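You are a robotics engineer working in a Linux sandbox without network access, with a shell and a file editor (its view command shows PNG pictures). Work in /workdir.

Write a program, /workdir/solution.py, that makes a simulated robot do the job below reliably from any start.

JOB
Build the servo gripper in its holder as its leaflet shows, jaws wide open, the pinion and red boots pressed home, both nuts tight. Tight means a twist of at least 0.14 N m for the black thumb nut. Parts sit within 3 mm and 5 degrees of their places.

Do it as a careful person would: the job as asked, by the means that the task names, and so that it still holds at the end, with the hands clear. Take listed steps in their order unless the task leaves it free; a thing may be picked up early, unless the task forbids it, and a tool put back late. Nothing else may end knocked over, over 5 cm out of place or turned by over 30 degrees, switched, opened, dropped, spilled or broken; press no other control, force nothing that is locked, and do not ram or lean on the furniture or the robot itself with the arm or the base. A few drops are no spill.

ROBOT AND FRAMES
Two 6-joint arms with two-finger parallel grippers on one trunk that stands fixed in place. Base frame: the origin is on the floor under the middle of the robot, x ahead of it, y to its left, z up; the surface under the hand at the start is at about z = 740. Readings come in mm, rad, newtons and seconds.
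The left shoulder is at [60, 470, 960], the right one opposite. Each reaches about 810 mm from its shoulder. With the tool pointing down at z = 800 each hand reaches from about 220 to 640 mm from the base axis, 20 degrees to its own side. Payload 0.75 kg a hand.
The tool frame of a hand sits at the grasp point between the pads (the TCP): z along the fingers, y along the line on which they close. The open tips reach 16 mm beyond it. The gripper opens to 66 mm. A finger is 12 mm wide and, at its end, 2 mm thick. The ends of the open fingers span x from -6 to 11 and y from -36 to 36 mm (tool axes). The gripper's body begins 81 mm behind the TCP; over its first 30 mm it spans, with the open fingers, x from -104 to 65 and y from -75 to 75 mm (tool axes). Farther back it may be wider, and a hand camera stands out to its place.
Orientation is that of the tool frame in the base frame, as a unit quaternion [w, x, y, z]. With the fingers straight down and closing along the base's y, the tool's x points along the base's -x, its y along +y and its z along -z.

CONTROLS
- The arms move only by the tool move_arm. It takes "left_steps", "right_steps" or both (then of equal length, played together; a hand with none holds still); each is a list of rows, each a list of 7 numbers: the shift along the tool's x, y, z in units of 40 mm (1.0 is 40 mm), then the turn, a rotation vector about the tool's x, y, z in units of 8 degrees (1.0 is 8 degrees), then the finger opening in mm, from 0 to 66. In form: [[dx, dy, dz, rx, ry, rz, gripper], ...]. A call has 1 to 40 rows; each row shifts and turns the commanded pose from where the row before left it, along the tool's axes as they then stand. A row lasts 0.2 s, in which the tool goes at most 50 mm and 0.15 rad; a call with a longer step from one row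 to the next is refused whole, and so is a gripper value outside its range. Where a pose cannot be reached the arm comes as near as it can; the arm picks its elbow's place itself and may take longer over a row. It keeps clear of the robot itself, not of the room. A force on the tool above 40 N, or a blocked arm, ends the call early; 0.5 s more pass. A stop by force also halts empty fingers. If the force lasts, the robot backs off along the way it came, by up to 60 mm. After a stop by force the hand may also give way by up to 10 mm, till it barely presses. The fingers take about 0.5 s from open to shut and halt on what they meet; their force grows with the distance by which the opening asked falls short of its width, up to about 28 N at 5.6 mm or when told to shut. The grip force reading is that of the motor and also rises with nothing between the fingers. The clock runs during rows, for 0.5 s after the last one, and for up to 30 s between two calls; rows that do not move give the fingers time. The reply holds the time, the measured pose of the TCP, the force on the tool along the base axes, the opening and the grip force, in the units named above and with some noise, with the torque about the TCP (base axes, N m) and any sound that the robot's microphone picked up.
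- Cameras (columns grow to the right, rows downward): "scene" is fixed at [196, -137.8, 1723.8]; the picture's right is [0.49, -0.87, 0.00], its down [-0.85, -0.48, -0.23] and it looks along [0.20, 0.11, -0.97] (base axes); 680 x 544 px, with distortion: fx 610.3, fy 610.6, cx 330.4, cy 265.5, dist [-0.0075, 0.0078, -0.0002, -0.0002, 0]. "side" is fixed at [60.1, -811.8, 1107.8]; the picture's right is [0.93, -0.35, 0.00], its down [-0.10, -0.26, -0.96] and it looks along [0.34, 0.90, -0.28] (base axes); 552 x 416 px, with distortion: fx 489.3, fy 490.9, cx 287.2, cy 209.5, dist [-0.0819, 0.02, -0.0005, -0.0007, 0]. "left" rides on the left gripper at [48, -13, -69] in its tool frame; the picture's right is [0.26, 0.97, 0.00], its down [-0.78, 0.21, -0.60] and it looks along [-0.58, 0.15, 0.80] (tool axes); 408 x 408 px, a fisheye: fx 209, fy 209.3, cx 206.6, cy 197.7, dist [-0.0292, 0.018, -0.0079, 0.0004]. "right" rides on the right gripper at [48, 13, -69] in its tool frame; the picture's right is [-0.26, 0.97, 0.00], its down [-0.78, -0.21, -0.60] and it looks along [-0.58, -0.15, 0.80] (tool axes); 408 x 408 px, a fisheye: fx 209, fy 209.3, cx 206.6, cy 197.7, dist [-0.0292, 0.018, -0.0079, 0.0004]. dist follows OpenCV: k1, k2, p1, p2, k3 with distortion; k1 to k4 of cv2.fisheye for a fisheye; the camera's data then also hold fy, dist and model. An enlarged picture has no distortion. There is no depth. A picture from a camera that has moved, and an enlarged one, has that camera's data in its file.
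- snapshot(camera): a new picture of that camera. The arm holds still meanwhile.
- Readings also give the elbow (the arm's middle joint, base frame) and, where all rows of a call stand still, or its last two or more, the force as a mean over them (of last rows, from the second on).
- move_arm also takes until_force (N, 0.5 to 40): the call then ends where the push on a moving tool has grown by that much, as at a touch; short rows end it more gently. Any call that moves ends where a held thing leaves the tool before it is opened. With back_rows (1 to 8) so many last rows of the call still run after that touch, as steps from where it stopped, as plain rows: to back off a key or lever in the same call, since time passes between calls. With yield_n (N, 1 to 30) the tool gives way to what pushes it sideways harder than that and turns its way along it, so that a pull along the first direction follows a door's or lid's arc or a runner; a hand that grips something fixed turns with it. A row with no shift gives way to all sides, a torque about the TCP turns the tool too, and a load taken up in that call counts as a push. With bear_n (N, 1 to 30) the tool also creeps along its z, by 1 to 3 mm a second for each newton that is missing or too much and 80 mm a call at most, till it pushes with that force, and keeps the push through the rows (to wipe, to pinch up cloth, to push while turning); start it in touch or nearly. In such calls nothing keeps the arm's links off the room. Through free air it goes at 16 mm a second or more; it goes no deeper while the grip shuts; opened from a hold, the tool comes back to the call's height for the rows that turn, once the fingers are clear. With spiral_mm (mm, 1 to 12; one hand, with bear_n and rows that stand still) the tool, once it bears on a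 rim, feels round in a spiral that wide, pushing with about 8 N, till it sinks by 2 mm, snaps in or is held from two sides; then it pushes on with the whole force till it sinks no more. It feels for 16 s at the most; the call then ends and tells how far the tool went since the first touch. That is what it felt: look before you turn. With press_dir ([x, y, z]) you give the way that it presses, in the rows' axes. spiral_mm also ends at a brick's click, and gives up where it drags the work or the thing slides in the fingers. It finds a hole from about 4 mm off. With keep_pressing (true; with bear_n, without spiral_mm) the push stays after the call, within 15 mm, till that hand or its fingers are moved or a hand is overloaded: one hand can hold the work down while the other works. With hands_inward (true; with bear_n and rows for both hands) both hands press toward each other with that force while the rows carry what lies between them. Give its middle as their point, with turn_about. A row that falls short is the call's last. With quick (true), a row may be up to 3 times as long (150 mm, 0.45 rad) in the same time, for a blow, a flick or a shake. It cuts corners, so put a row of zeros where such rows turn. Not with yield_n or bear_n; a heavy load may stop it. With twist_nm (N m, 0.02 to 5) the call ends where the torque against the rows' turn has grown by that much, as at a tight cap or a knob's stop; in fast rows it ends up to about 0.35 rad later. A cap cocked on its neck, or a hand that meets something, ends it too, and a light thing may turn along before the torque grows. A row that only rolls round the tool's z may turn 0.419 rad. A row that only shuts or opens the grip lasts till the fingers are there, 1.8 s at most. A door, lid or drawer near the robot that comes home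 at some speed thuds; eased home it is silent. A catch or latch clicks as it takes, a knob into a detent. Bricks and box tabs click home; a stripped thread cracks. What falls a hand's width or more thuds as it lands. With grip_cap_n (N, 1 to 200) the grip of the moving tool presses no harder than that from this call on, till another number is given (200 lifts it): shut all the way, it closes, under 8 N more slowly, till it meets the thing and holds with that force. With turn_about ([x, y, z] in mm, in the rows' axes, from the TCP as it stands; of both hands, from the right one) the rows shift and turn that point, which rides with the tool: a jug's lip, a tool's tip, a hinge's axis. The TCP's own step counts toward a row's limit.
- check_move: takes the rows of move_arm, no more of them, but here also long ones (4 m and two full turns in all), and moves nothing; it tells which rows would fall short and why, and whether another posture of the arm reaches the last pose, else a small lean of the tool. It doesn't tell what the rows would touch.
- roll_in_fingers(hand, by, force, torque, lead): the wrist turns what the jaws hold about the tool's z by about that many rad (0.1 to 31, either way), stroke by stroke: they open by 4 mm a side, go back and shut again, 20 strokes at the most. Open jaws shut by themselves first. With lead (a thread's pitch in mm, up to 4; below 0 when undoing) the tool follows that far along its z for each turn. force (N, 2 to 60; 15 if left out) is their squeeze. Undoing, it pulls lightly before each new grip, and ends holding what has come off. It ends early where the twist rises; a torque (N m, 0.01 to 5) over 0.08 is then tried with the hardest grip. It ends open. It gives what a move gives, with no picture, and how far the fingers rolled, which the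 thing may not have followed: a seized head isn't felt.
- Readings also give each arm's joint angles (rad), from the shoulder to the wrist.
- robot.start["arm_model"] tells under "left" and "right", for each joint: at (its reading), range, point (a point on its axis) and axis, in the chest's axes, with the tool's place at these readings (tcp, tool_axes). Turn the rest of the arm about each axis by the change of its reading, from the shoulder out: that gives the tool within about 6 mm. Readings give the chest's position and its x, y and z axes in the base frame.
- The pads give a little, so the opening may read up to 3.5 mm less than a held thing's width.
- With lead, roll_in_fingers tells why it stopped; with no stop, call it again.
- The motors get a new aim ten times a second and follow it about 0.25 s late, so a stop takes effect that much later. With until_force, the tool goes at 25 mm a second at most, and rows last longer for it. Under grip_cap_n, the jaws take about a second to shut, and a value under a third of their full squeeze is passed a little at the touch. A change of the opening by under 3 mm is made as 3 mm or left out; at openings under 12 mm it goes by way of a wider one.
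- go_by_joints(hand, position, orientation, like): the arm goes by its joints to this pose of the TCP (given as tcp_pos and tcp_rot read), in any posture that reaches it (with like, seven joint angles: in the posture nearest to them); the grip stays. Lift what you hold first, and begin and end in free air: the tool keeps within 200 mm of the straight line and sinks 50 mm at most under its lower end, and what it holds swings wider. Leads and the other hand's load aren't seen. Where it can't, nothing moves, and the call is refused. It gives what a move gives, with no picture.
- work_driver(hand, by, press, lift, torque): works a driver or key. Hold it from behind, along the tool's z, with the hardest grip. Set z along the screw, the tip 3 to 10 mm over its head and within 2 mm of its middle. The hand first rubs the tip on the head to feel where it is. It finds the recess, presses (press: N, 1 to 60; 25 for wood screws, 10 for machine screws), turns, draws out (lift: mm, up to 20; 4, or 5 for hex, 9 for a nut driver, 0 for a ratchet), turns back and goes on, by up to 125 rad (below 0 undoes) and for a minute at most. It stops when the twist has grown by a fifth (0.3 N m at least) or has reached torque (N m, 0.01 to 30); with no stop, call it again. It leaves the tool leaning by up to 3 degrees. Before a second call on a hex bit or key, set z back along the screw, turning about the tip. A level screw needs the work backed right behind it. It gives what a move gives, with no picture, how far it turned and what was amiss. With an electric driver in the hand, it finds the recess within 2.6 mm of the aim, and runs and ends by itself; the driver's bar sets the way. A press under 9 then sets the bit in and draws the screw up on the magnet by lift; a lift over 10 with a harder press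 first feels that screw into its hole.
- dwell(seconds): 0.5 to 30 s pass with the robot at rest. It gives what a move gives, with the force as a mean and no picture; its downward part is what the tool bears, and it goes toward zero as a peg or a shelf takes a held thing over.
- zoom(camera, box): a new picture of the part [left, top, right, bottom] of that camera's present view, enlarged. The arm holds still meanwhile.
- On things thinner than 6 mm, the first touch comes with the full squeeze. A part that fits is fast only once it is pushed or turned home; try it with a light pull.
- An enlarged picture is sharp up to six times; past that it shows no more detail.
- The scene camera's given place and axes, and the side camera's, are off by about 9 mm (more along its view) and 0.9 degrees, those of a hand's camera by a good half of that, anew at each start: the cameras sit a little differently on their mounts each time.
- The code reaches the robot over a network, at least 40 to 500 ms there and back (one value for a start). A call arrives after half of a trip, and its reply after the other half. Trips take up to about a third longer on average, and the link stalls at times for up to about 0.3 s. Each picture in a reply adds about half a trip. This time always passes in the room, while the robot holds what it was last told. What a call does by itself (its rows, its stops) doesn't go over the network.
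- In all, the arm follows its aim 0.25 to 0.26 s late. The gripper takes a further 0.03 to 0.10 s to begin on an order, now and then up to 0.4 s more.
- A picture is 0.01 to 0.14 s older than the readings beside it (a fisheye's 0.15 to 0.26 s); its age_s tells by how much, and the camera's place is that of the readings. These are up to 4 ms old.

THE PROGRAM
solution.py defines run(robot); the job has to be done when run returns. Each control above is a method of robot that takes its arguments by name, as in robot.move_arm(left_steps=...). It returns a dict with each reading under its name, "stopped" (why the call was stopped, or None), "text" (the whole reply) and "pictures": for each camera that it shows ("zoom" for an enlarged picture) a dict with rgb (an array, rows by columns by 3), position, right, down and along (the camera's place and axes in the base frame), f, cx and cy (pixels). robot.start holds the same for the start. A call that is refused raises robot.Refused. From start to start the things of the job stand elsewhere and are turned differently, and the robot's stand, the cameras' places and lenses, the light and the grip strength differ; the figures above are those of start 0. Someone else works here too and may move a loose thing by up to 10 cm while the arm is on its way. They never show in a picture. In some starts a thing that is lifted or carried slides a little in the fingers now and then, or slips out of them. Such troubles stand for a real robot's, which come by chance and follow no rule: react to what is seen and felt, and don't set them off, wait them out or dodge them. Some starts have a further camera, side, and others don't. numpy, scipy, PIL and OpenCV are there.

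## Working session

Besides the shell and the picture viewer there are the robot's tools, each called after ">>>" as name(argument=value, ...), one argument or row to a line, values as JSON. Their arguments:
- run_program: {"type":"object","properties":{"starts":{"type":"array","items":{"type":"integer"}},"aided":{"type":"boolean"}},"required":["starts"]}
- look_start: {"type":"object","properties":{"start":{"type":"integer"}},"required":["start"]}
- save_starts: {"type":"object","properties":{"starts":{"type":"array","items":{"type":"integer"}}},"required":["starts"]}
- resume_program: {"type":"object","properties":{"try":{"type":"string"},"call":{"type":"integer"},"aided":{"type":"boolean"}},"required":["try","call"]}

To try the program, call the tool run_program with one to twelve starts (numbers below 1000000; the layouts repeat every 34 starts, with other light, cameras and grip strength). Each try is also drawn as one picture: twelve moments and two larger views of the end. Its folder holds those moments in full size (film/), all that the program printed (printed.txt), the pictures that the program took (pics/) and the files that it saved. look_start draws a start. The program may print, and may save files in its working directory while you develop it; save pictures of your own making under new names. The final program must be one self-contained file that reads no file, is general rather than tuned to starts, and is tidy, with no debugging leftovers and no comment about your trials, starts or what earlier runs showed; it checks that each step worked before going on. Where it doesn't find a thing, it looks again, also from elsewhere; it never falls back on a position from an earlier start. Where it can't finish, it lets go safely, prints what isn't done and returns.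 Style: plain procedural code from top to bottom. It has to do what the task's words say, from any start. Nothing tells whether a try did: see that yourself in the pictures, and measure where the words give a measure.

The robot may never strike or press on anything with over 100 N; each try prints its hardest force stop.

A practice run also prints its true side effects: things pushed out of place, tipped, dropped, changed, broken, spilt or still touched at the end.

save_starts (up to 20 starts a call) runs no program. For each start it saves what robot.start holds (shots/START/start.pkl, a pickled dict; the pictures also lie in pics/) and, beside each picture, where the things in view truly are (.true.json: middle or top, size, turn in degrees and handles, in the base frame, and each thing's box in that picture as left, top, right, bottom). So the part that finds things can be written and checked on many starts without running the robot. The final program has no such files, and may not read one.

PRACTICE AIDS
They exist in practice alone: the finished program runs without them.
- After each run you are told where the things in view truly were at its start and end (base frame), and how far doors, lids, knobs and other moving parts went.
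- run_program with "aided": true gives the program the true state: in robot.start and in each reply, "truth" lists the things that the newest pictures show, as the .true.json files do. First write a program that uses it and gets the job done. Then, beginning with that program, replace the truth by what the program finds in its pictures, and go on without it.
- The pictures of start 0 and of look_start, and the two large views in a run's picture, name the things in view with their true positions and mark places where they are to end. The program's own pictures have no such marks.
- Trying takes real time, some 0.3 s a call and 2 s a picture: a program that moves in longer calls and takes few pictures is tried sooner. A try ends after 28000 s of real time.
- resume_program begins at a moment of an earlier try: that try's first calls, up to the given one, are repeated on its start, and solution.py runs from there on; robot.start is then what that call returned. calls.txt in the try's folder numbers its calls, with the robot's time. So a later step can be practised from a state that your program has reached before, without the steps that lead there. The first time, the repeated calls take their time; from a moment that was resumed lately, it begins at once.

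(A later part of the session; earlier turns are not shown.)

```bash
cd /workdir && python3 t25.py 037_start112 cover 0 490 | cut -c1-150; cat src/h_planning.py
```

```text
0 start [([595.0, 35.0, 744.0], -166.0, 0, [740.0, 748.0])]
71 move_arm [([596.0, 35.0, 744.0], -166.0, 0, [740.0, 748.0])]
72 move_arm [([595.0, 36.0, 766.0], -166.0, 0, [762.0, 770.0])]
74 move_arm [([595.0, 36.0, 834.0], -165.0, 1, [829.0, 838.0])]
75 move_arm [([595.0, 89.0, 779.0], -150.0, 1, [774.0, 783.0])]
76 zoom [([595.0, 89.0, 778.0], -150.0, 1, [774.0, 783.0])]
77 move_arm [([594.0, 89.0, 760.0], -150.0, 1, [756.0, 765.0])]
78 move_arm [([595.0, 91.0, 748.0], -150.0, 1, [744.0, 752.0])]
79 move_arm [([594.0, 90.0, 744.0], -150.0, 1, [740.0, 749.0])]
80 move_arm [([594.0, 90.0, 744.0], -150.0, 1, [740.0, 748.0])]
81 move_arm [([594.0, 90.0, 744.0], -150.0, 0, [740.0, 748.0])]
447 move_arm [([602.0, 46.0, 744.0], -150.0, 0, [740.0, 748.0])]
# ---------------------------------------------------------------------------
# Planning: which hand takes a part, and how, so that it can also build it in
# ---------------------------------------------------------------------------

# For each kind: how many turns about its z leave it the same, and the ways that it can be set down.
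# The first of these is how it comes.
SYMMETRY = {"holder": 1, "servo": 1, "plate": 2, "pinion": 24, "rack": 1, "cover": 2, "nut": 24, "boot": 2}
RESTS = {kind: [np.eye(4)] for kind in SYMMETRY}
RESTS["servo"] += [turn_x(np.pi / 2), turn_x(-np.pi / 2)]
RESTS["pinion"] += [turn_y(33 * DEG)]
RESTS["rack"] += [turn_x(-18 * DEG)]
RESTS["nut"] += [turn_y(55 * DEG), turn_y(105 * DEG)]
RESTS["boot"] = [turn_y(-np.pi / 2), turn_x(np.pi / 2), np.eye(4)]

APPROACH_GAP, TIGHT_GAP, RELEASE_GAP = 6.0, 3.5, 3.0
TIGHT_COST, DETOUR_COST, FAILURE_COST = 4.0, 4.0, 3.0
LIMIT_MARGINS = np.array([0.16, 0.045, 0.16, 0.16, 0.16, 0.16])

# How far ahead of the shoulder the wrist and the hand keep clear of the robot's body,
# and the ledge that stands out from it: how far under the shoulder, and how far out.
WRIST_AHEAD, HAND_AHEAD = 160.0, 100.0
LEDGE_UNDER, LEDGE_OUT = 80.0, 28.0

# Where the fingertips may take a part to build it in: x, y, the z of their lowest corner,
# the heading across the closing line, the width, and a cost.
HOLDS = {
    "servo": [(x, 0, 25, 0, 20, 0.04 * abs(x)) for x in (-8, 0, 10)] + [(0, 0, 29.5, 90, 40, 2.0)],
    "plate": [(x, 0, 6.2, 0, 49.2, 0.04 * x) for x in (21, 30)] + [(48.2, 0, 5.5, 90, 3.5, 3.5)]
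             + [(0, STUD_Y, 5.5, heading, 16, 2 + abs(heading - 90) / 25) for heading in (70, 90, 110)],
    "pinion": [(0, 0, 15, 0, 12, 0)],
    "rack": [(0, 0, 23, 0, 16, 0), (0, 0, 23, 90, 12, 0.2), (0, 0, 36, 0, 16, 1), (0, 0, 36, 90, 12, 1.2)],
    "cover": [(0, y, 2.2, 90, 36, 0.04 * y) for y in (0, 12, 20, 27)],
    "nut": [(0, 0, 7, 0, 21.4, 0)],
    "boot": [(0, 0, 10, 0, 22.5, 0), (0, 0, 10, 90, 18.5, 0.3)],
}

# Where a part may be pinched from any side just to move it: the point, the closing axis and the width.
PINCHES = {
    "servo": [((0, 0, 34), "x", 40), ((0, 0, 11), "x", 40), ((0, 0, 17), "y", 20), ((8, 0, 17), "z", 35)],
    "plate": [((42, y, 2), "z", 4) for y in (-33, 33)] + [((25, 37, 2), "z", 4), ((-25, 37, 2), "z", 4)],
    "pinion": [((0, 0, 19), "y", 12), ((0, 0, 8), "y", 25), ((0, 0, 12.5), "z", 25)],
    "rack": [((0, 0, z), axis, width) for z in (25, 42) for axis, width in (("x", 12), ("y", 16))]
            + [((-25, 16, 4), "y", 9), ((-25, 16, 4), "z", 8)],
    "cover": [((0, y, 4), "x", 36) for y in (0, 25)] + [((11, 15, 4), "z", 8), ((0, 36, 4), "z", 8)],
    "nut": [((0, 0, 11), "y", 21.4), ((0, 0, 8), "z", 16)],
    "boot": [((0, 0, 12), "x", 18.5), ((0, 0, 12), "y", 22.5), ((0, 0, 12), "z", 23.7)],
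}
CLOSING_ALONG = {"x": turn_z(np.pi / 2), "y": np.eye(4), "z": turn_x(np.pi / 2)}


def grasps_in(frame, holds, leans, use="build"):
    """Poses of the tool in the part's frame, each with the width that it grips, a cost and its use."""
    grasps = []
    for x, y, z, heading, width, cost in holds:
        for lean in leans * DEG:
            place = frame @ shift(x, y, z + np.cos(lean) + 5.1 * abs(np.sin(lean)))
            for flipped in (False, True):
                pose = place @ tool_along(heading * DEG, lean, flipped) @ shift(-TIP)
                grasps.append({"pose": pose, "width": width, "cost": cost + (lean / 0.7) ** 2, "use": use})
    return grasps


def askew_grasps(frame, x, z, length, width, costs):
    """Grasps at any heading on a box, which may turn as they shut. The costs are for 10 to 40 degrees off square."""
    holds = [(x, 0, z, a, width * abs(np.cos(a * DEG)) + length * abs(np.sin(a * DEG)),
              costs[min(a % 90, -a % 90) // 10 - 1]) for a in range(0, 180, 10) if a % 90]
    return grasps_in(frame, holds, np.arange(-50, 51, 10), "askew")


def clearance(bodies, points, enough):
    """The least distance of the points from the bodies, up to what is enough."""
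    least = enough
    for shape, pose in bodies:
        own = (points - pose[:3, 3]) @ pose[:3, :3]
        near = np.all((own > shape["low"] - enough) & (own < shape["high"] + enough), axis=1)
        if near.any():
            least = min(least, depth_outside(shape["solids"], own[near]).min())
    return least


def shuts_freely(kind, grasp):
    """Whether the fingers meet the part with their pads first."""
    return all(clearance([(SHAPES[kind], inverse(grasp["pose"]))], finger_points(grasp["width"] + 2 * gap), 2) > least
               for gap, least in ((1, -0.3), (2.5, 0.5), (4, 1.2), (APPROACH_GAP, 1.2)))


def grasps_for(kind):
    grasps = grasps_in(np.eye(4), HOLDS[kind], np.arange(0 if SYMMETRY[kind] > 2 else -70, 71, 5))
    for (point, axis, width), angle, roll in itertools.product(PINCHES[kind], np.arange(0, 360, 10) * DEG, (0, np.pi)):
        pose = shift(point) @ CLOSING_ALONG[axis] @ turn_y(angle) @ turn_z(roll) @ shift(2 * UP - TIP)
        grasps.append({"pose": pose, "width": width, "cost": 1.5, "use": "move"})
    if kind == "boot":
        grasps += askew_grasps(turn_y(np.pi / 2), -12, -3, 23.7, 22.5, (9, 26, 30, 20))
    if kind == "nut":
        grasps += grasps_in(turn_x(np.pi), [(0, 0, -13.5, 0, 21.4, 1.5)], np.arange(0, 61, 10), "move")
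    if kind == "rack":
        grasps += askew_grasps(np.eye(4), 0, 36, 12, 16, (3, 3, 3, 3))
    return [grasp for grasp in grasps if shuts_freely(kind, grasp)]


GRASPS = {kind: grasps_for(kind) for kind in HOLDS}
TURNS = {kind: np.array([turn_z(2 * np.pi * k / count) for k in range(count)]) for kind, count in SYMMETRY.items()}


def posture_cost(arm, pose, lenient=False):
    """How near a pose, or each of an array of them, takes the arm to its limits; infinite beyond them."""
    joints, wrist = joints_for(arm, pose), wrist_of(arm, pose)
    reach, bend = np.linalg.norm(wrist, axis=-1), joints[..., 4]
    room = (np.minimum(joints - arm["limits"][:, 0], arm["limits"][:, 1] - joints) / LIMIT_MARGINS).min(axis=-1)
    ahead, up = (pose[..., k, :3] @ HAND_CORNERS.T + pose[..., k, 3:] - arm["shoulder"][k] for k in (0, 2))
    hand = (ahead - np.clip(-up - LEDGE_UNDER, 0, LEDGE_OUT)).min(axis=-1)
    from_body = np.minimum(wrist[..., 0] - WRIST_AHEAD, hand - HAND_AHEAD)
    works = (room > 0.2) & (reach < UPPER_ARM + FOREARM - 1) & (from_body > -15)
    if not lenient:
        works &= (room > 1) & (reach < SAFE_REACH + 6) & (from_body > 0)
        works &= (bend > 0.25) & (np.abs(joints[..., 3]) < 1.8)
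    excess = np.maximum([(reach - 550) / 28, (0.6 - bend) / 0.3, (3 - room) / 1.5, (25 - from_body) / 20], 0)
    return np.where(works, np.sum(excess ** 2, axis=0), np.inf)


def obstacles(work, but=None, fixtures=True):
    """Everything that stands on the table, as bodies in the room."""
    kit = placed(holder_pose(work), built_bodies(work, but)) + loose_bodies(work, but)
    return kit + work["fixtures"] if fixtures else kit


def swept(points, heights):
    return np.vstack([points + height * UP for height in heights])


def crowding_cost(work, bodies, own, pose, opening):
    """How near the hand comes to things on its way down to the pose; infinite where it would touch."""
    over_table = apply(pose, HAND_CORNERS)[:, 2].min() - table_height(work)
    if over_table < 10 or abs(pose[2, 1]) > 0.75:
        return np.inf
    fingers = swept(apply(pose, finger_points(opening)), (0, 5, 11, 25))
    if fingers[:, 2].min() < table_height(work) + 0.5 or clearance([own], fingers, 2) < 1.2:
        return np.inf
    finger_room = clearance(bodies, fingers, 5)
    hand_room = clearance(bodies + [own], swept(apply(pose, HAND_POINTS), (0, 30)), 25) if finger_room > 0.9 else 0
    if hand_room < 9:
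        return np.inf
    return (((25 - hand_room) / 12) ** 2 + ((5 - finger_room) / 3.5) ** 2
            + (max(60 - over_table, 0) / 35) ** 2 + (pose[2, 1] / 0.3) ** 2)


def best_hold(work, arm, kind, pose, grasp, bodies, gap, lenient=False):
    """The cheapest way to hold a part at a pose by a grasp: its cost, and the pose as it is then turned.

    Lenient, it gives the least bad one where a planned hold has just ceased to work.
    """
    turned = pose @ TURNS[kind]
    tools = turned @ grasp["pose"]
    costs, best = posture_cost(arm, tools, lenient), (np.inf, pose)
    for failed in work["failed"]:
        if failed["kind"] == kind and failed["hand"] == arm["hand"]:
            costs += FAILURE_COST * np.all(np.abs(tools - failed["tool"]) < [0.3, 0.3, 0.3, 15], axis=(1, 2))
    for k in np.argsort(costs):
        if costs[k] >= best[0]:
            break
        crowding = crowding_cost(work, bodies, (SHAPES[kind], pose), tools[k], grasp["width"] + 2 * gap)
        cost = costs[k] + (min(crowding, 30) if lenient else crowding)
        best = (cost, turned[k]) if cost < best[0] else best
    return best


def centre_of(kind):
    return (SHAPES[kind]["low"] + SHAPES[kind]["high"]) / 2


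def middle_of(kind, pose):
    return apply(pose, centre_of(kind))


def apart(kind, pose, other):
    """The shift and the turn from one pose of a part to another, as small as its symmetry lets them be."""
    turned = inverse(pose) @ other @ TURNS[kind]
    return to_six(turned[np.argmax(np.trace(turned, axis1=1, axis2=2))])


def resting(work, kind, pose):
    """The pose, moved up or down onto the table."""
    return lifted(pose, table_height(work) - apply(pose, SHAPES[kind]["corners"])[:, 2].min())


def laid_flat(work, kind, pose):
    """The pose, set level on the table if it nearly lies so on one of its sides; else None."""
    normals = hull_planes(apply(pose, SHAPES[kind]["corners"]))[:, :3]
    own_axes = np.vstack([pose[:3, :3].T, -pose[:3, :3].T])
    for sides in (own_axes, normals):
        down = sides[np.argmin(sides[:, 2])]
        level = about(shift(middle_of(kind, pose)), turn(np.cross(UP, down))) @ pose
        if down[2] < -np.cos(6 * DEG) and abs(resting(work, kind, level)[2, 3] - level[2, 3]) < 3.5:
            return resting(work, kind, level)
    return None


def lying_at(work, kind, place, rests, step):
    """Poses of a part that rests with its middle over a place, turned by every step of so many degrees."""
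    poses = []
    for rest in rests:
        period = 360 / SYMMETRY[kind] if abs(rest[2, 2]) > 0.99 else 360
        for angle in np.arange(0, period if period > 30 else 1, step) * DEG:
            poses.append(resting(work, kind, shift(*place[:2], 0) @ turn_z(angle) @ rest @ shift(-centre_of(kind))))
    return poses


def free_places(work, part):
    """Patches of the mat that have room for the part, the best first."""
    bodies, corners = obstacles(work, but=part), SHAPES[part["kind"]]["corners"] - centre_of(part["kind"])
    radius = max(np.linalg.norm(apply(rest, corners)[:, :2], axis=1).max() for rest in RESTS[part["kind"]])
    places = []
    for x, y in itertools.product(np.arange(*REACHED[:2], 15), np.arange(*REACHED[2:], 15)):
        if mat_room(work, x, y) > radius + 8 and all(np.hypot(x - a, y - b) > 45 for a, b in work["shunned"]):
            column = np.array([[x, y, table_height(work) + z] for z in (3, 12)])
            room = clearance(bodies, column, radius + 35) - radius
            places += [(0.08 * np.hypot(x - 340, y) - room, x, y)] if room > 10 else []
    chosen = []
    for _, x, y in sorted(places):
        if len(chosen) < 12 and all(np.hypot(x - a, y - b) > 50 for a, b in chosen):
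            chosen.append((x, y))
    return chosen


def holds_for(work, part):
    """Each arm with each of the part's grasps."""
    return list(itertools.product(work["arms"].values(), GRASPS[part["kind"]]))


def hold_costs(work, part, pose, gap, uses, lenient=False):
    """The cost of each hold, with the part at a pose."""
    bodies = obstacles(work, but=part)
    costs = np.array([best_hold(work, arm, part["kind"], pose, grasp, bodies, gap, lenient)[0]
                      if grasp["use"] in uses else np.inf for arm, grasp in holds_for(work, part)])
    return np.where(costs < 29, costs, np.inf)


def pick_costs(work, part):
    """The hold costs of a part where it lies; where it is hard to get at, also with less room than is usual."""
    as_it_came = abs((part["pose"] @ inverse(RESTS[part["kind"]][0]))[2, 2]) > 0.99
    uses = ("build", "move", "askew") if as_it_came else ("build", "move")
    costs = hold_costs(work, part, part["pose"], APPROACH_GAP, uses)
    if costs.min() > TIGHT_COST + 1:
        costs = np.minimum(costs, hold_costs(work, part, part["pose"], TIGHT_GAP, uses, lenient=True) + TIGHT_COST)
    return costs


def rests_for(work, part):
    """The ways to set a part down: those of its kind, and as it lies."""
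    flat, rests = laid_flat(work, part["kind"], part["pose"]), RESTS[part["kind"]]
    if flat is None or any(flat[2, :3] @ rest[2, :3] > 0.99 for rest in rests):
        return rests
    return [*rests, shift(-flat[:3, 3]) @ flat]


def spot_costs(work, part):
    """Poses in which to set the part down, and for each the hold costs as if nothing stood near it."""
    kind, grasps = part["kind"], GRASPS[part["kind"]]
    tools = TURNS[kind][:, None] @ np.array([grasp["pose"] for grasp in grasps])
    places, spots, costs = free_places(work, part), [], []
    for index, rest in enumerate(rests_for(work, part)):
        own = (SHAPES[kind], resting(work, kind, rest))
        alone = np.array([[crowding_cost(work, [], own, own[1] @ tool, grasp["width"] + 2 * APPROACH_GAP)
                           for tool, grasp in zip(row, grasps)] for row in tools]) + 2.0 * (index > 0)
        works = alone < np.inf
        for spot in (spot for place in places for spot in lying_at(work, kind, place, [rest], 30)):
            each = np.array([alone] * len(HANDS))
            each[:, works] += [posture_cost(arm, spot @ tools[works]) for arm in work["arms"].values()]
            spots.append(spot)
            costs.append(each.min(axis=1).ravel())
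    return spots, np.array(costs)


def cheapest_route(at_part, at_spots, at_seat, for_moving):
    """The cost of the cheapest way to the seat, its first hold, and its pairs of spot and hold on the way."""
    holding, lying = [at_seat], []
    for _ in range(3):
        lying.append((at_spots + holding[-1]).min(axis=1))
        holding.append((at_spots + lying[-1][:, None]).min(axis=0) + for_moving)
    totals = at_part + np.array(holding)
    stops, first = np.unravel_index(np.argmin(totals), totals.shape)
    route, hold = [], first
    for left in reversed(range(stops)):
        spot = np.argmin(at_spots[:, hold] + lying[left])
        route.append((spot, hold))
        hold = np.argmin(at_spots[spot] + holding[left])
        route.append((spot, hold))
    return totals.min(), first, route


def plan(work, part, seat, detour=False):
    """The next move of a part, or None: its cost, arm, grasp and the spot to set the part down (None: its seat)."""
    holds = holds_for(work, part)
    own = np.array([grasp["cost"] for _, grasp in holds])
    at_part, at_seat = pick_costs(work, part), hold_costs(work, part, seat, RELEASE_GAP, ("build",)) + own
    if at_seat.min() == np.inf:
        at_seat = hold_costs(work, part, seat, RELEASE_GAP, ("build",), lenient=True) + own
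    direct = at_part + at_seat + 100 * detour
    best = (direct.min(), *holds[np.argmin(direct)], None)
    if at_seat.min() + DETOUR_COST < best[0] and at_part.min() < np.inf:
        spots, at_spots = spot_costs(work, part)
        bodies, checked = obstacles(work, but=part), set()
        for _ in range(300 if spots else 0):
            cost, first, route = cheapest_route(at_part, at_spots, at_seat, DETOUR_COST + own / 2)
            if detour and not route:
                at_seat = np.where(np.arange(len(holds)) == first, np.inf, at_seat)
                continue
            if cost >= best[0] - 0.7:
                break
            for spot, hold in set(route) - checked:
                arm, grasp = holds[hold]
                among_others = best_hold(work, arm, part["kind"], spots[spot], grasp, bodies, APPROACH_GAP)[0]
                more = max(among_others - at_spots[spot, hold], 0)
                at_spots[spot, hold] += more
                cost += more
            checked |= set(route)
            if cost < best[0]:
                best = (cost, *holds[first], spots[route[0][0]])
                legs = len(route) // 2  #D
    note("plan", part["kind"], "part %.1f seat %.1f direct %.1f best %.1f" % (at_part.min(), at_seat.min(), direct.min(), best[0]), best[1]["hand"], best[2]["use"], describe(best[2]), None if best[3] is None else (legs, six(best[3])))  #D
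    return best if best[0] < 100 else None
```

```bash
cd /workdir; ls; wc -l src/*.py; cat src/h_planning.py
```

```text
__pycache__
base.py
build.py
dev0.py
dev_solution.py
devlib.py
drv_full.py
e1.py
e2.py
e3.py
e4.py
ed.py
exp_boot.py
exp_nut.py
fake.py
final.py
fm.py
kin0.py
lay.py
lay2.py
lg.sh
lib0.py
lint.py
meas.py
mont.py
pic.py
pics
plot.py
pm.py
rec.py
rect.py
replay.py
runs
shots
show.py
solution.py
src
src_026
src_027
src_028
src_029
src_031
src_033
src_034
src_035
src_037
start0
stat1.py
stress.py
t1.py
t10.py
t11.py
t12.py
t13.py
t14.py
t15.py
t16.py
t17.py
t18.py
t19.py
t2.py
t20.py
t21.py
t22.py
t23.py
t24.py
t25.py
t26.py
t27.py
t28.py
t29.py
t3.py
t30.py
t31.py
t32.py
t33.py
t4.py
t40.py
t41.py
t42.py
t43.py
t44.py
t45.py
t46.py
t47.py
t48.py
t49.py
t5.py
t50.py
t51.py
t52.py
t53.py
t54.py
t55.py
t56.py
t57.py
t58.py
t59.py
t6.py
t60.py
t61.py
t62.py
t63.py
t64.py
t65.py
t66.py
t67.py
t68.py
t69.py
t7.py
t70.py
t71.py
t72.py
t73.py
t74.py
t75.py
t76.py
t77.py
t78.py
t79.py
t8.py
t80.py
t81.py
t82.py
t83.py
t84.py
t9.py
v
    98 src/a_geometry.py
   111 src/b_shapes.py
   135 src/c_models.py
   196 src/d_vision.py
    65 src/e_arm.py
   228 src/f_calibration.py
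   295 src/g_motion.py
   323 src/h_planning.py
   482 src/i_survey.py
   217 src/j_handling.py
   349 src/k_steps.py
   152 src/l_nuts.py
   141 src/m_run.py
  2792 total
# ---------------------------------------------------------------------------
# Planning: which hand takes a part, and how, so that it can also build it in
# ---------------------------------------------------------------------------

# For each kind: how many turns about its z leave it the same, and the ways that it can be set down.
# The first of these is how it comes.
SYMMETRY = {"holder": 1, "servo": 1, "plate": 2, "pinion": 24, "rack": 1, "cover": 2, "nut": 24, "boot": 2}
RESTS = {kind: [np.eye(4)] for kind in SYMMETRY}
RESTS["servo"] += [turn_x(np.pi / 2), turn_x(-np.pi / 2)]
RESTS["pinion"] += [turn_y(33 * DEG)]
RESTS["rack"] += [turn_x(-18 * DEG)]
RESTS["nut"] += [turn_y(55 * DEG), turn_y(105 * DEG)]
RESTS["boot"] = [turn_y(-np.pi / 2), turn_x(np.pi / 2), np.eye(4)]

APPROACH_GAP, TIGHT_GAP, RELEASE_GAP = 6.0, 3.5, 3.0
TIGHT_COST, DETOUR_COST, FAILURE_COST = 4.0, 4.0, 3.0
LIMIT_MARGINS = np.array([0.16, 0.045, 0.16, 0.16, 0.16, 0.16])

# How far ahead of the shoulder the wrist and the hand keep clear of the robot's body,
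# and the ledge that stands out from it: how far under the shoulder, and how far out.
WRIST_AHEAD, HAND_AHEAD = 160.0, 100.0
LEDGE_UNDER, LEDGE_OUT = 80.0, 28.0

# Where the fingertips may take a part to build it in: x, y, the z of their lowest corner,
# the heading across the closing line, the width, and a cost.
HOLDS = {
    "servo": [(x, 0, 25, 0, 20, 0.04 * abs(x)) for x in (-8, 0, 10)] + [(0, 0, 29.5, 90, 40, 2.0)],
    "plate": [(x, 0, 6.2, 0, 49.2, 0.04 * x) for x in (21, 30)] + [(48.2, 0, 5.5, 90, 3.5, 3.5)]
             + [(0, STUD_Y, 5.5, heading, 16, 2 + abs(heading - 90) / 25) for heading in (70, 90, 110)],
    "pinion": [(0, 0, 15, 0, 12, 0)],
    "rack": [(0, 0, 23, 0, 16, 0), (0, 0, 23, 90, 12, 0.2), (0, 0, 36, 0, 16, 1), (0, 0, 36, 90, 12, 1.2)],
    "cover": [(0, y, 2.2, 90, 36, 0.04 * y) for y in (0, 12, 20, 27)],
    "nut": [(0, 0, 7, 0, 21.4, 0)],
    "boot": [(0, 0, 10, 0, 22.5, 0), (0, 0, 10, 90, 18.5, 0.3)],
}

# Where a part may be pinched from any side just to move it: the point, the closing axis and the width.
PINCHES = {
    "servo": [((0, 0, 34), "x", 40), ((0, 0, 11), "x", 40), ((0, 0, 17), "y", 20), ((8, 0, 17), "z", 35)],
    "plate": [((42, y, 2), "z", 4) for y in (-33, 33)] + [((25, 37, 2), "z", 4), ((-25, 37, 2), "z", 4)],
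    "pinion": [((0, 0, 19), "y", 12), ((0, 0, 8), "y", 25), ((0, 0, 12.5), "z", 25)],
    "rack": [((0, 0, z), axis, width) for z in (25, 42) for axis, width in (("x", 12), ("y", 16))]
            + [((-25, 16, 4), "y", 9), ((-25, 16, 4), "z", 8)],
    "cover": [((0, y, 4), "x", 36) for y in (0, 25)] + [((11, 15, 4), "z", 8), ((0, 36, 4), "z", 8)],
    "nut": [((0, 0, 11), "y", 21.4), ((0, 0, 8), "z", 16)],
    "boot": [((0, 0, 12), "x", 18.5), ((0, 0, 12), "y", 22.5), ((0, 0, 12), "z", 23.7)],
}
CLOSING_ALONG = {"x": turn_z(np.pi / 2), "y": np.eye(4), "z": turn_x(np.pi / 2)}


def grasps_in(frame, holds, leans, use="build"):
    """Poses of the tool in the part's frame, each with the width that it grips, a cost and its use."""
    grasps = []
    for x, y, z, heading, width, cost in holds:
        for lean in leans * DEG:
            place = frame @ shift(x, y, z + np.cos(lean) + 5.1 * abs(np.sin(lean)))
            for flipped in (False, True):
                pose = place @ tool_along(heading * DEG, lean, flipped) @ shift(-TIP)
                grasps.append({"pose": pose, "width": width, "cost": cost + (lean / 0.7) ** 2, "use": use})
    return grasps


def askew_grasps(frame, x, z, length, width, costs):
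    """Grasps at any heading on a box, which may turn as they shut. The costs are for 10 to 40 degrees off square."""
    holds = [(x, 0, z, a, width * abs(np.cos(a * DEG)) + length * abs(np.sin(a * DEG)),
              costs[min(a % 90, -a % 90) // 10 - 1]) for a in range(0, 180, 10) if a % 90]
    return grasps_in(frame, holds, np.arange(-50, 51, 10), "askew")


def clearance(bodies, points, enough):
    """The least distance of the points from the bodies, up to what is enough."""
    least = enough
    for shape, pose in bodies:
        own = (points - pose[:3, 3]) @ pose[:3, :3]
        near = np.all((own > shape["low"] - enough) & (own < shape["high"] + enough), axis=1)
        if near.any():
            least = min(least, depth_outside(shape["solids"], own[near]).min())
    return least


def shuts_freely(kind, grasp):
    """Whether the fingers meet the part with their pads first."""
    return all(clearance([(SHAPES[kind], inverse(grasp["pose"]))], finger_points(grasp["width"] + 2 * gap), 2) > least
               for gap, least in ((1, -0.3), (2.5, 0.5), (4, 1.2), (APPROACH_GAP, 1.2)))


def grasps_for(kind):
    grasps = grasps_in(np.eye(4), HOLDS[kind], np.arange(0 if SYMMETRY[kind] > 2 else -70, 71, 5))
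    for (point, axis, width), angle, roll in itertools.product(PINCHES[kind], np.arange(0, 360, 10) * DEG, (0, np.pi)):
        pose = shift(point) @ CLOSING_ALONG[axis] @ turn_y(angle) @ turn_z(roll) @ shift(2 * UP - TIP)
        grasps.append({"pose": pose, "width": width, "cost": 1.5, "use": "move"})
    if kind == "boot":
        grasps += askew_grasps(turn_y(np.pi / 2), -12, -3, 23.7, 22.5, (9, 26, 30, 20))
    if kind == "nut":
        grasps += grasps_in(turn_x(np.pi), [(0, 0, -13.5, 0, 21.4, 1.5)], np.arange(0, 61, 10), "move")
    if kind == "rack":
        grasps += askew_grasps(np.eye(4), 0, 36, 12, 16, (3, 3, 3, 3))
    return [grasp for grasp in grasps if shuts_freely(kind, grasp)]


GRASPS = {kind: grasps_for(kind) for kind in HOLDS}
TURNS = {kind: np.array([turn_z(2 * np.pi * k / count) for k in range(count)]) for kind, count in SYMMETRY.items()}


def posture_cost(arm, pose, lenient=False):
    """How near a pose, or each of an array of them, takes the arm to its limits; infinite beyond them."""
    joints, wrist = joints_for(arm, pose), wrist_of(arm, pose)
    reach, bend = np.linalg.norm(wrist, axis=-1), joints[..., 4]
    room = (np.minimum(joints - arm["limits"][:, 0], arm["limits"][:, 1] - joints) / LIMIT_MARGINS).min(axis=-1)
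    ahead, up = (pose[..., k, :3] @ HAND_CORNERS.T + pose[..., k, 3:] - arm["shoulder"][k] for k in (0, 2))
    hand = (ahead - np.clip(-up - LEDGE_UNDER, 0, LEDGE_OUT)).min(axis=-1)
    from_body = np.minimum(wrist[..., 0] - WRIST_AHEAD, hand - HAND_AHEAD)
    works = (room > 0.2) & (reach < UPPER_ARM + FOREARM - 1) & (from_body > -15)
    if not lenient:
        works &= (room > 1) & (reach < SAFE_REACH + 6) & (from_body > 0)
        works &= (bend > 0.25) & (np.abs(joints[..., 3]) < 1.8)
    excess = np.maximum([(reach - 550) / 28, (0.6 - bend) / 0.3, (3 - room) / 1.5, (25 - from_body) / 20], 0)
    return np.where(works, np.sum(excess ** 2, axis=0), np.inf)


def obstacles(work, but=None, fixtures=True):
    """Everything that stands on the table, as bodies in the room."""
    kit = placed(holder_pose(work), built_bodies(work, but)) + loose_bodies(work, but)
    return kit + work["fixtures"] if fixtures else kit


def swept(points, heights):
    return np.vstack([points + height * UP for height in heights])


def crowding_cost(work, bodies, own, pose, opening):
    """How near the hand comes to things on its way down to the pose; infinite where it would touch."""
    over_table = apply(pose, HAND_CORNERS)[:, 2].min() - table_height(work)
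    if over_table < 10 or abs(pose[2, 1]) > 0.75:
        return np.inf
    fingers = swept(apply(pose, finger_points(opening)), (0, 5, 11, 25))
    if fingers[:, 2].min() < table_height(work) + 0.5 or clearance([own], fingers, 2) < 1.2:
        return np.inf
    finger_room = clearance(bodies, fingers, 5)
    hand_room = clearance(bodies + [own], swept(apply(pose, HAND_POINTS), (0, 30)), 25) if finger_room > 0.9 else 0
    if hand_room < 9:
        return np.inf
    return (((25 - hand_room) / 12) ** 2 + ((5 - finger_room) / 3.5) ** 2
            + (max(60 - over_table, 0) / 35) ** 2 + (pose[2, 1] / 0.3) ** 2)


def best_hold(work, arm, kind, pose, grasp, bodies, gap, lenient=False):
    """The cheapest way to hold a part at a pose by a grasp: its cost, and the pose as it is then turned.

    Lenient, it gives the least bad one where a planned hold has just ceased to work.
    """
    turned = pose @ TURNS[kind]
    tools = turned @ grasp["pose"]
    costs, best = posture_cost(arm, tools, lenient), (np.inf, pose)
    for failed in work["failed"]:
        if failed["kind"] == kind and failed["hand"] == arm["hand"]:
            costs += FAILURE_COST * np.all(np.abs(tools - failed["tool"]) < [0.3, 0.3, 0.3, 15], axis=(1, 2))
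    for k in np.argsort(costs):
        if costs[k] >= best[0]:
            break
        crowding = crowding_cost(work, bodies, (SHAPES[kind], pose), tools[k], grasp["width"] + 2 * gap)
        cost = costs[k] + (min(crowding, 30) if lenient else crowding)
        best = (cost, turned[k]) if cost < best[0] else best
    return best


def centre_of(kind):
    return (SHAPES[kind]["low"] + SHAPES[kind]["high"]) / 2


def middle_of(kind, pose):
    return apply(pose, centre_of(kind))


def apart(kind, pose, other):
    """The shift and the turn from one pose of a part to another, as small as its symmetry lets them be."""
    turned = inverse(pose) @ other @ TURNS[kind]
    return to_six(turned[np.argmax(np.trace(turned, axis1=1, axis2=2))])


def resting(work, kind, pose):
    """The pose, moved up or down onto the table."""
    return lifted(pose, table_height(work) - apply(pose, SHAPES[kind]["corners"])[:, 2].min())


def laid_flat(work, kind, pose):
    """The pose, set level on the table if it nearly lies so on one of its sides; else None."""
    normals = hull_planes(apply(pose, SHAPES[kind]["corners"]))[:, :3]
    own_axes = np.vstack([pose[:3, :3].T, -pose[:3, :3].T])
    for sides in (own_axes, normals):
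        down = sides[np.argmin(sides[:, 2])]
        level = about(shift(middle_of(kind, pose)), turn(np.cross(UP, down))) @ pose
        if down[2] < -np.cos(6 * DEG) and abs(resting(work, kind, level)[2, 3] - level[2, 3]) < 3.5:
            return resting(work, kind, level)
    return None


def lying_at(work, kind, place, rests, step):
    """Poses of a part that rests with its middle over a place, turned by every step of so many degrees."""
    poses = []
    for rest in rests:
        period = 360 / SYMMETRY[kind] if abs(rest[2, 2]) > 0.99 else 360
        for angle in np.arange(0, period if period > 30 else 1, step) * DEG:
            poses.append(resting(work, kind, shift(*place[:2], 0) @ turn_z(angle) @ rest @ shift(-centre_of(kind))))
    return poses


def free_places(work, part):
    """Patches of the mat that have room for the part, the best first."""
    bodies, corners = obstacles(work, but=part), SHAPES[part["kind"]]["corners"] - centre_of(part["kind"])
    radius = max(np.linalg.norm(apply(rest, corners)[:, :2], axis=1).max() for rest in RESTS[part["kind"]])
    places = []
    for x, y in itertools.product(np.arange(*REACHED[:2], 15), np.arange(*REACHED[2:], 15)):
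        if mat_room(work, x, y) > radius + 8 and all(np.hypot(x - a, y - b) > 45 for a, b in work["shunned"]):
            column = np.array([[x, y, table_height(work) + z] for z in (3, 12)])
            room = clearance(bodies, column, radius + 35) - radius
            places += [(0.08 * np.hypot(x - 340, y) - room, x, y)] if room > 10 else []
    chosen = []
    for _, x, y in sorted(places):
        if len(chosen) < 12 and all(np.hypot(x - a, y - b) > 50 for a, b in chosen):
            chosen.append((x, y))
    return chosen


def holds_for(work, part):
    """Each arm with each of the part's grasps."""
    return list(itertools.product(work["arms"].values(), GRASPS[part["kind"]]))


def hold_costs(work, part, pose, gap, uses, lenient=False):
    """The cost of each hold, with the part at a pose."""
    bodies = obstacles(work, but=part)
    costs = np.array([best_hold(work, arm, part["kind"], pose, grasp, bodies, gap, lenient)[0]
                      if grasp["use"] in uses else np.inf for arm, grasp in holds_for(work, part)])
    return np.where(costs < 29, costs, np.inf)


def pick_costs(work, part):
    """The hold costs of a part where it lies; where it is hard to get at, also with less room than is usual."""
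    as_it_came = abs((part["pose"] @ inverse(RESTS[part["kind"]][0]))[2, 2]) > 0.99
    uses = ("build", "move", "askew") if as_it_came else ("build", "move")
    costs = hold_costs(work, part, part["pose"], APPROACH_GAP, uses)
    if costs.min() > TIGHT_COST + 1:
        costs = np.minimum(costs, hold_costs(work, part, part["pose"], TIGHT_GAP, uses, lenient=True) + TIGHT_COST)
    return costs


def rests_for(work, part):
    """The ways to set a part down: those of its kind, and as it lies."""
    flat, rests = laid_flat(work, part["kind"], part["pose"]), RESTS[part["kind"]]
    if flat is None or any(flat[2, :3] @ rest[2, :3] > 0.99 for rest in rests):
        return rests
    return [*rests, shift(-flat[:3, 3]) @ flat]


def spot_costs(work, part):
    """Poses in which to set the part down, and for each the hold costs as if nothing stood near it."""
    kind, grasps = part["kind"], GRASPS[part["kind"]]
    tools = TURNS[kind][:, None] @ np.array([grasp["pose"] for grasp in grasps])
    places, spots, costs = free_places(work, part), [], []
    for index, rest in enumerate(rests_for(work, part)):
        own = (SHAPES[kind], resting(work, kind, rest))
        alone = np.array([[crowding_cost(work, [], own, own[1] @ tool, grasp["width"] + 2 * APPROACH_GAP)
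                           for tool, grasp in zip(row, grasps)] for row in tools]) + 2.0 * (index > 0)
        works = alone < np.inf
        for spot in (spot for place in places for spot in lying_at(work, kind, place, [rest], 30)):
            each = np.array([alone] * len(HANDS))
            each[:, works] += [posture_cost(arm, spot @ tools[works]) for arm in work["arms"].values()]
            spots.append(spot)
            costs.append(each.min(axis=1).ravel())
    return spots, np.array(costs)


def cheapest_route(at_part, at_spots, at_seat, for_moving):
    """The cost of the cheapest way to the seat, its first hold, and its pairs of spot and hold on the way."""
    holding, lying = [at_seat], []
    for _ in range(3):
        lying.append((at_spots + holding[-1]).min(axis=1))
        holding.append((at_spots + lying[-1][:, None]).min(axis=0) + for_moving)
    totals = at_part + np.array(holding)
    stops, first = np.unravel_index(np.argmin(totals), totals.shape)
    route, hold = [], first
    for left in reversed(range(stops)):
        spot = np.argmin(at_spots[:, hold] + lying[left])
        route.append((spot, hold))
        hold = np.argmin(at_spots[spot] + holding[left])
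        route.append((spot, hold))
    return totals.min(), first, route


def plan(work, part, seat, detour=False):
    """The next move of a part, or None: its cost, arm, grasp and the spot to set the part down (None: its seat)."""
    holds = holds_for(work, part)
    own = np.array([grasp["cost"] for _, grasp in holds])
    at_part, at_seat = pick_costs(work, part), hold_costs(work, part, seat, RELEASE_GAP, ("build",)) + own
    if at_seat.min() == np.inf:
        at_seat = hold_costs(work, part, seat, RELEASE_GAP, ("build",), lenient=True) + own
    direct = at_part + at_seat + 100 * detour
    best = (direct.min(), *holds[np.argmin(direct)], None)
    if at_seat.min() + DETOUR_COST < best[0] and at_part.min() < np.inf:
        spots, at_spots = spot_costs(work, part)
        bodies, checked = obstacles(work, but=part), set()
        for _ in range(300 if spots else 0):
            cost, first, route = cheapest_route(at_part, at_spots, at_seat, DETOUR_COST + own / 2)
            if detour and not route:
                at_seat = np.where(np.arange(len(holds)) == first, np.inf, at_seat)
                continue
            if cost >= best[0] - 0.7:
                break
            for spot, hold in set(route) - checked:
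                arm, grasp = holds[hold]
                among_others = best_hold(work, arm, part["kind"], spots[spot], grasp, bodies, APPROACH_GAP)[0]
                more = max(among_others - at_spots[spot, hold], 0)
                at_spots[spot, hold] += more
                cost += more
            checked |= set(route)
            if cost < best[0]:
                best = (cost, *holds[first], spots[route[0][0]])
                legs = len(route) // 2  #D
    note("plan", part["kind"], "part %.1f seat %.1f direct %.1f best %.1f" % (at_part.min(), at_seat.min(), direct.min(), best[0]), best[1]["hand"], best[2]["use"], describe(best[2]), None if best[3] is None else (legs, six(best[3])))  #D
    return best if best[0] < 100 else None
```

```bash
cd /workdir; cat src/m_run.py; cat base.py; cat dev_solution.py
```

```text
# ---------------------------------------------------------------------------
# The job
# ---------------------------------------------------------------------------

TRIES_PER_STEP = 12


def set_up(work):
    """Find the holder and learn each arm's offsets. Tells whether that worked."""
    if not any(find_holder(work) for _ in range(3)):
        return False
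    return all(any(calibrate(work, arm) for _ in range(2)) for arm in work["arms"].values())


def avoid(work, arm, kind, tool):
    """Holding that kind of part at this pose of the tool has failed, so plans will prefer other ways."""
    work["failed"].append({"hand": arm["hand"], "kind": kind, "tool": tool})


def move_part(work, parts, seat, detour=False):
    """Take the handiest of the parts, and build it in or set it down on its way there."""
    plans = [(plan(work, part, holder_pose(work) @ seat, detour), part) for part in parts]
    plans = [(*choice, part) for choice, part in plans if choice]
    if not plans:
        for part in parts:
            part.update(pose=None, last=None)
        return
    _, arm, grasp, spot, part = min(plans, key=lambda choice: choice[0])
    try:
        if not pick_up(work, arm, part, grasp):
            note("PICK FAILED", part["kind"], truth(part["kind"]))  #D
            avoid(work, arm, part["kind"], last_seen(part) @ grasp["pose"])
        elif spot is not None:
            set_down(work, arm, spot)
        else:
            pose = hold_for(work, arm, holder_pose(work) @ seat)[1]
            build_in(work, arm, seat)
            if part["state"] != "built":
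                note("BUILD FAILED", part["kind"], part["state"], truth(part["kind"]))  #D
                avoid(work, arm, part["kind"], pose @ grasp["pose"])
                free_hands(work)
                lose(part)
    except Slipped:
        note("SLIPPED", part["kind"], arm["opening"], truth(part["kind"]))  #D
        housing_touched(work)
    free_hands(work)


def fetch_early(work):
    """Bring forward each part behind the holder that will be hard to get at once more is built."""
    loose = [part for part in work["parts"] if part["state"] == "loose" and part["pose"] is not None]
    for part in loose:
        x, y, _ = middle_of(part["kind"], part["pose"]) - holder_pose(work)[:3, 3]
        if x > -20 and abs(y) < 170:
            number = max(number for number, (kind, _) in enumerate(STEPS) if kind == part["kind"])
            built_by_then = [{"kind": kind, "state": "built", "seat": seat} for kind, seat in STEPS[:number]]
            cost = pick_costs(dict(work, parts=loose + built_by_then), part).min()
            note("later", part["kind"], (round(x), round(y)), "%.1f" % cost)  #D
            if cost > TIGHT_COST + 0.5 and cost > pick_costs(work, part).min() + 2:
                move_part(work, [part], STEPS[number][1], detour=True)
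                return True
    return False


def part_in(work, kind, seat):
    """The part that is in the seat, or None. One that has dropped into it counts as built in."""
    for part in work["parts"]:
        if part["kind"] == kind and part["state"] == "loose" and part["pose"] is not None:
            off = apart(kind, holder_pose(work) @ seat, part["pose"])
            if is_seated(kind, off):
                part.update(state="built", seat=seat, off=off, snapped=False, home=False)
        if part["kind"] == kind and part["state"] == "built" and np.linalg.norm((part["seat"] - seat)[:2, 3]) < 20:
            return part
    return None


def make_fast(work, part):
    """Press or screw a seated part home, or slide its jaw open. Tells whether it is as it should be."""
    if part["kind"] in PRESS_POINTS and not part["home"]:
        part["home"] = push_home(work, part)
        if not part["home"]:
            return False
    if part["kind"] == "nut":
        return tighten(work, part, 3)
    return part["kind"] not in ("rack", "boot") or keep_open(work, part)


def do_step(work, kind, seat):
    """One step of the leaflet. Tells whether it is done."""
    for attempt in range(TRIES_PER_STEP):
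        if part_in(work, kind, seat) is None:
            picture = survey(work)
            if attempt == 0:
                work["before"] = picture
            if kind == "boot":
                find_jaw(work, seat)
            if attempt < 4 and kind in ("servo", "rack") and fetch_early(work):
                continue
            check_survey(work, DEV["truth"]) if attempt == 0 and kind == "servo" else None  #D
        seat = seat_now(work, kind, seat)
        if part_in(work, kind, seat) is None:
            move_part(work, [part for part in work["parts"] if part["kind"] == kind and part["state"] == "loose"
                             and part["pose"] is not None], seat)
        part = part_in(work, kind, seat)
        if part is not None and make_fast(work, part):
            return True
    return False


def built(work, kind):
    return [part for part in work["parts"] if part["kind"] == kind and part["state"] == "built"]


def build(work):
    """Follow the leaflet. Gives what is not done, or None."""
    if not set_up(work):
        return "nothing is built: the holder was not found, or the hands' cameras could not make it out"
    for number, (kind, seat) in enumerate(STEPS):
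        if not do_step(work, kind, seat):
            return "not built in: " + ", ".join(kind for kind, _ in STEPS[number:])
        note("STEP", kind, truth(kind), truth("holder"))  #D
        checkpoint(work, "done " + kind)  #D
        if kind == "nut" and len(built(work, "nut")) == 2:
            first = part_in(work, *STEPS[number - 1])
            if not any(tighten(work, first, 2) for _ in range(2)):
                return "a nut is not tight, and the boots are not on"
    if not all([do_step(work, kind, seat) for kind, seat in STEPS if kind == "boot"]):
        return "a jaw is not wide open with its boot on"
    return None


def run(robot):
    work = start_work(robot)
    work["parts"] = [{"kind": kind, "state": "loose", "pose": None, "last": None, "height": 6.0} for kind, _ in STEPS]
    try:
        undone = build(work)
    except robot.Refused as refusal:
        undone = "stopped, since the robot refused a move: %s" % refusal
    free_hands(work)
    make_room(work)
    print(undone or "The gripper is built.")
import os
os.environ.setdefault('OMP_NUM_THREADS','1'); os.environ.setdefault('OPENBLAS_NUM_THREADS','1')
import pickle,sys,glob,re
import numpy as np
for f in sorted(glob.glob('/workdir/'+os.environ.get('SRC','src')+'/*.py'))+['/workdir/devlib.py']: exec(compile(open(f).read(),f,'exec'))
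from mont import mont
DEV['sketch']=False
class Still:
    def __init__(s,n): s.start=pickle.load(open(f'/workdir/shots/{n}/start.pkl','rb'))
def all_truth(n):
    import json
    T=[]
    for f in glob.glob(f'/workdir/shots/{n}/pics/*.true.json'):
        j=json.load(open(f)); T+=j if isinstance(j,list) else j['things']
    return T
import sys; sys.path.insert(0,'/workdir')
from base import *
import base
def run(robot):
    DEV['sketch']=True
    dev_run(robot,base.run)
```

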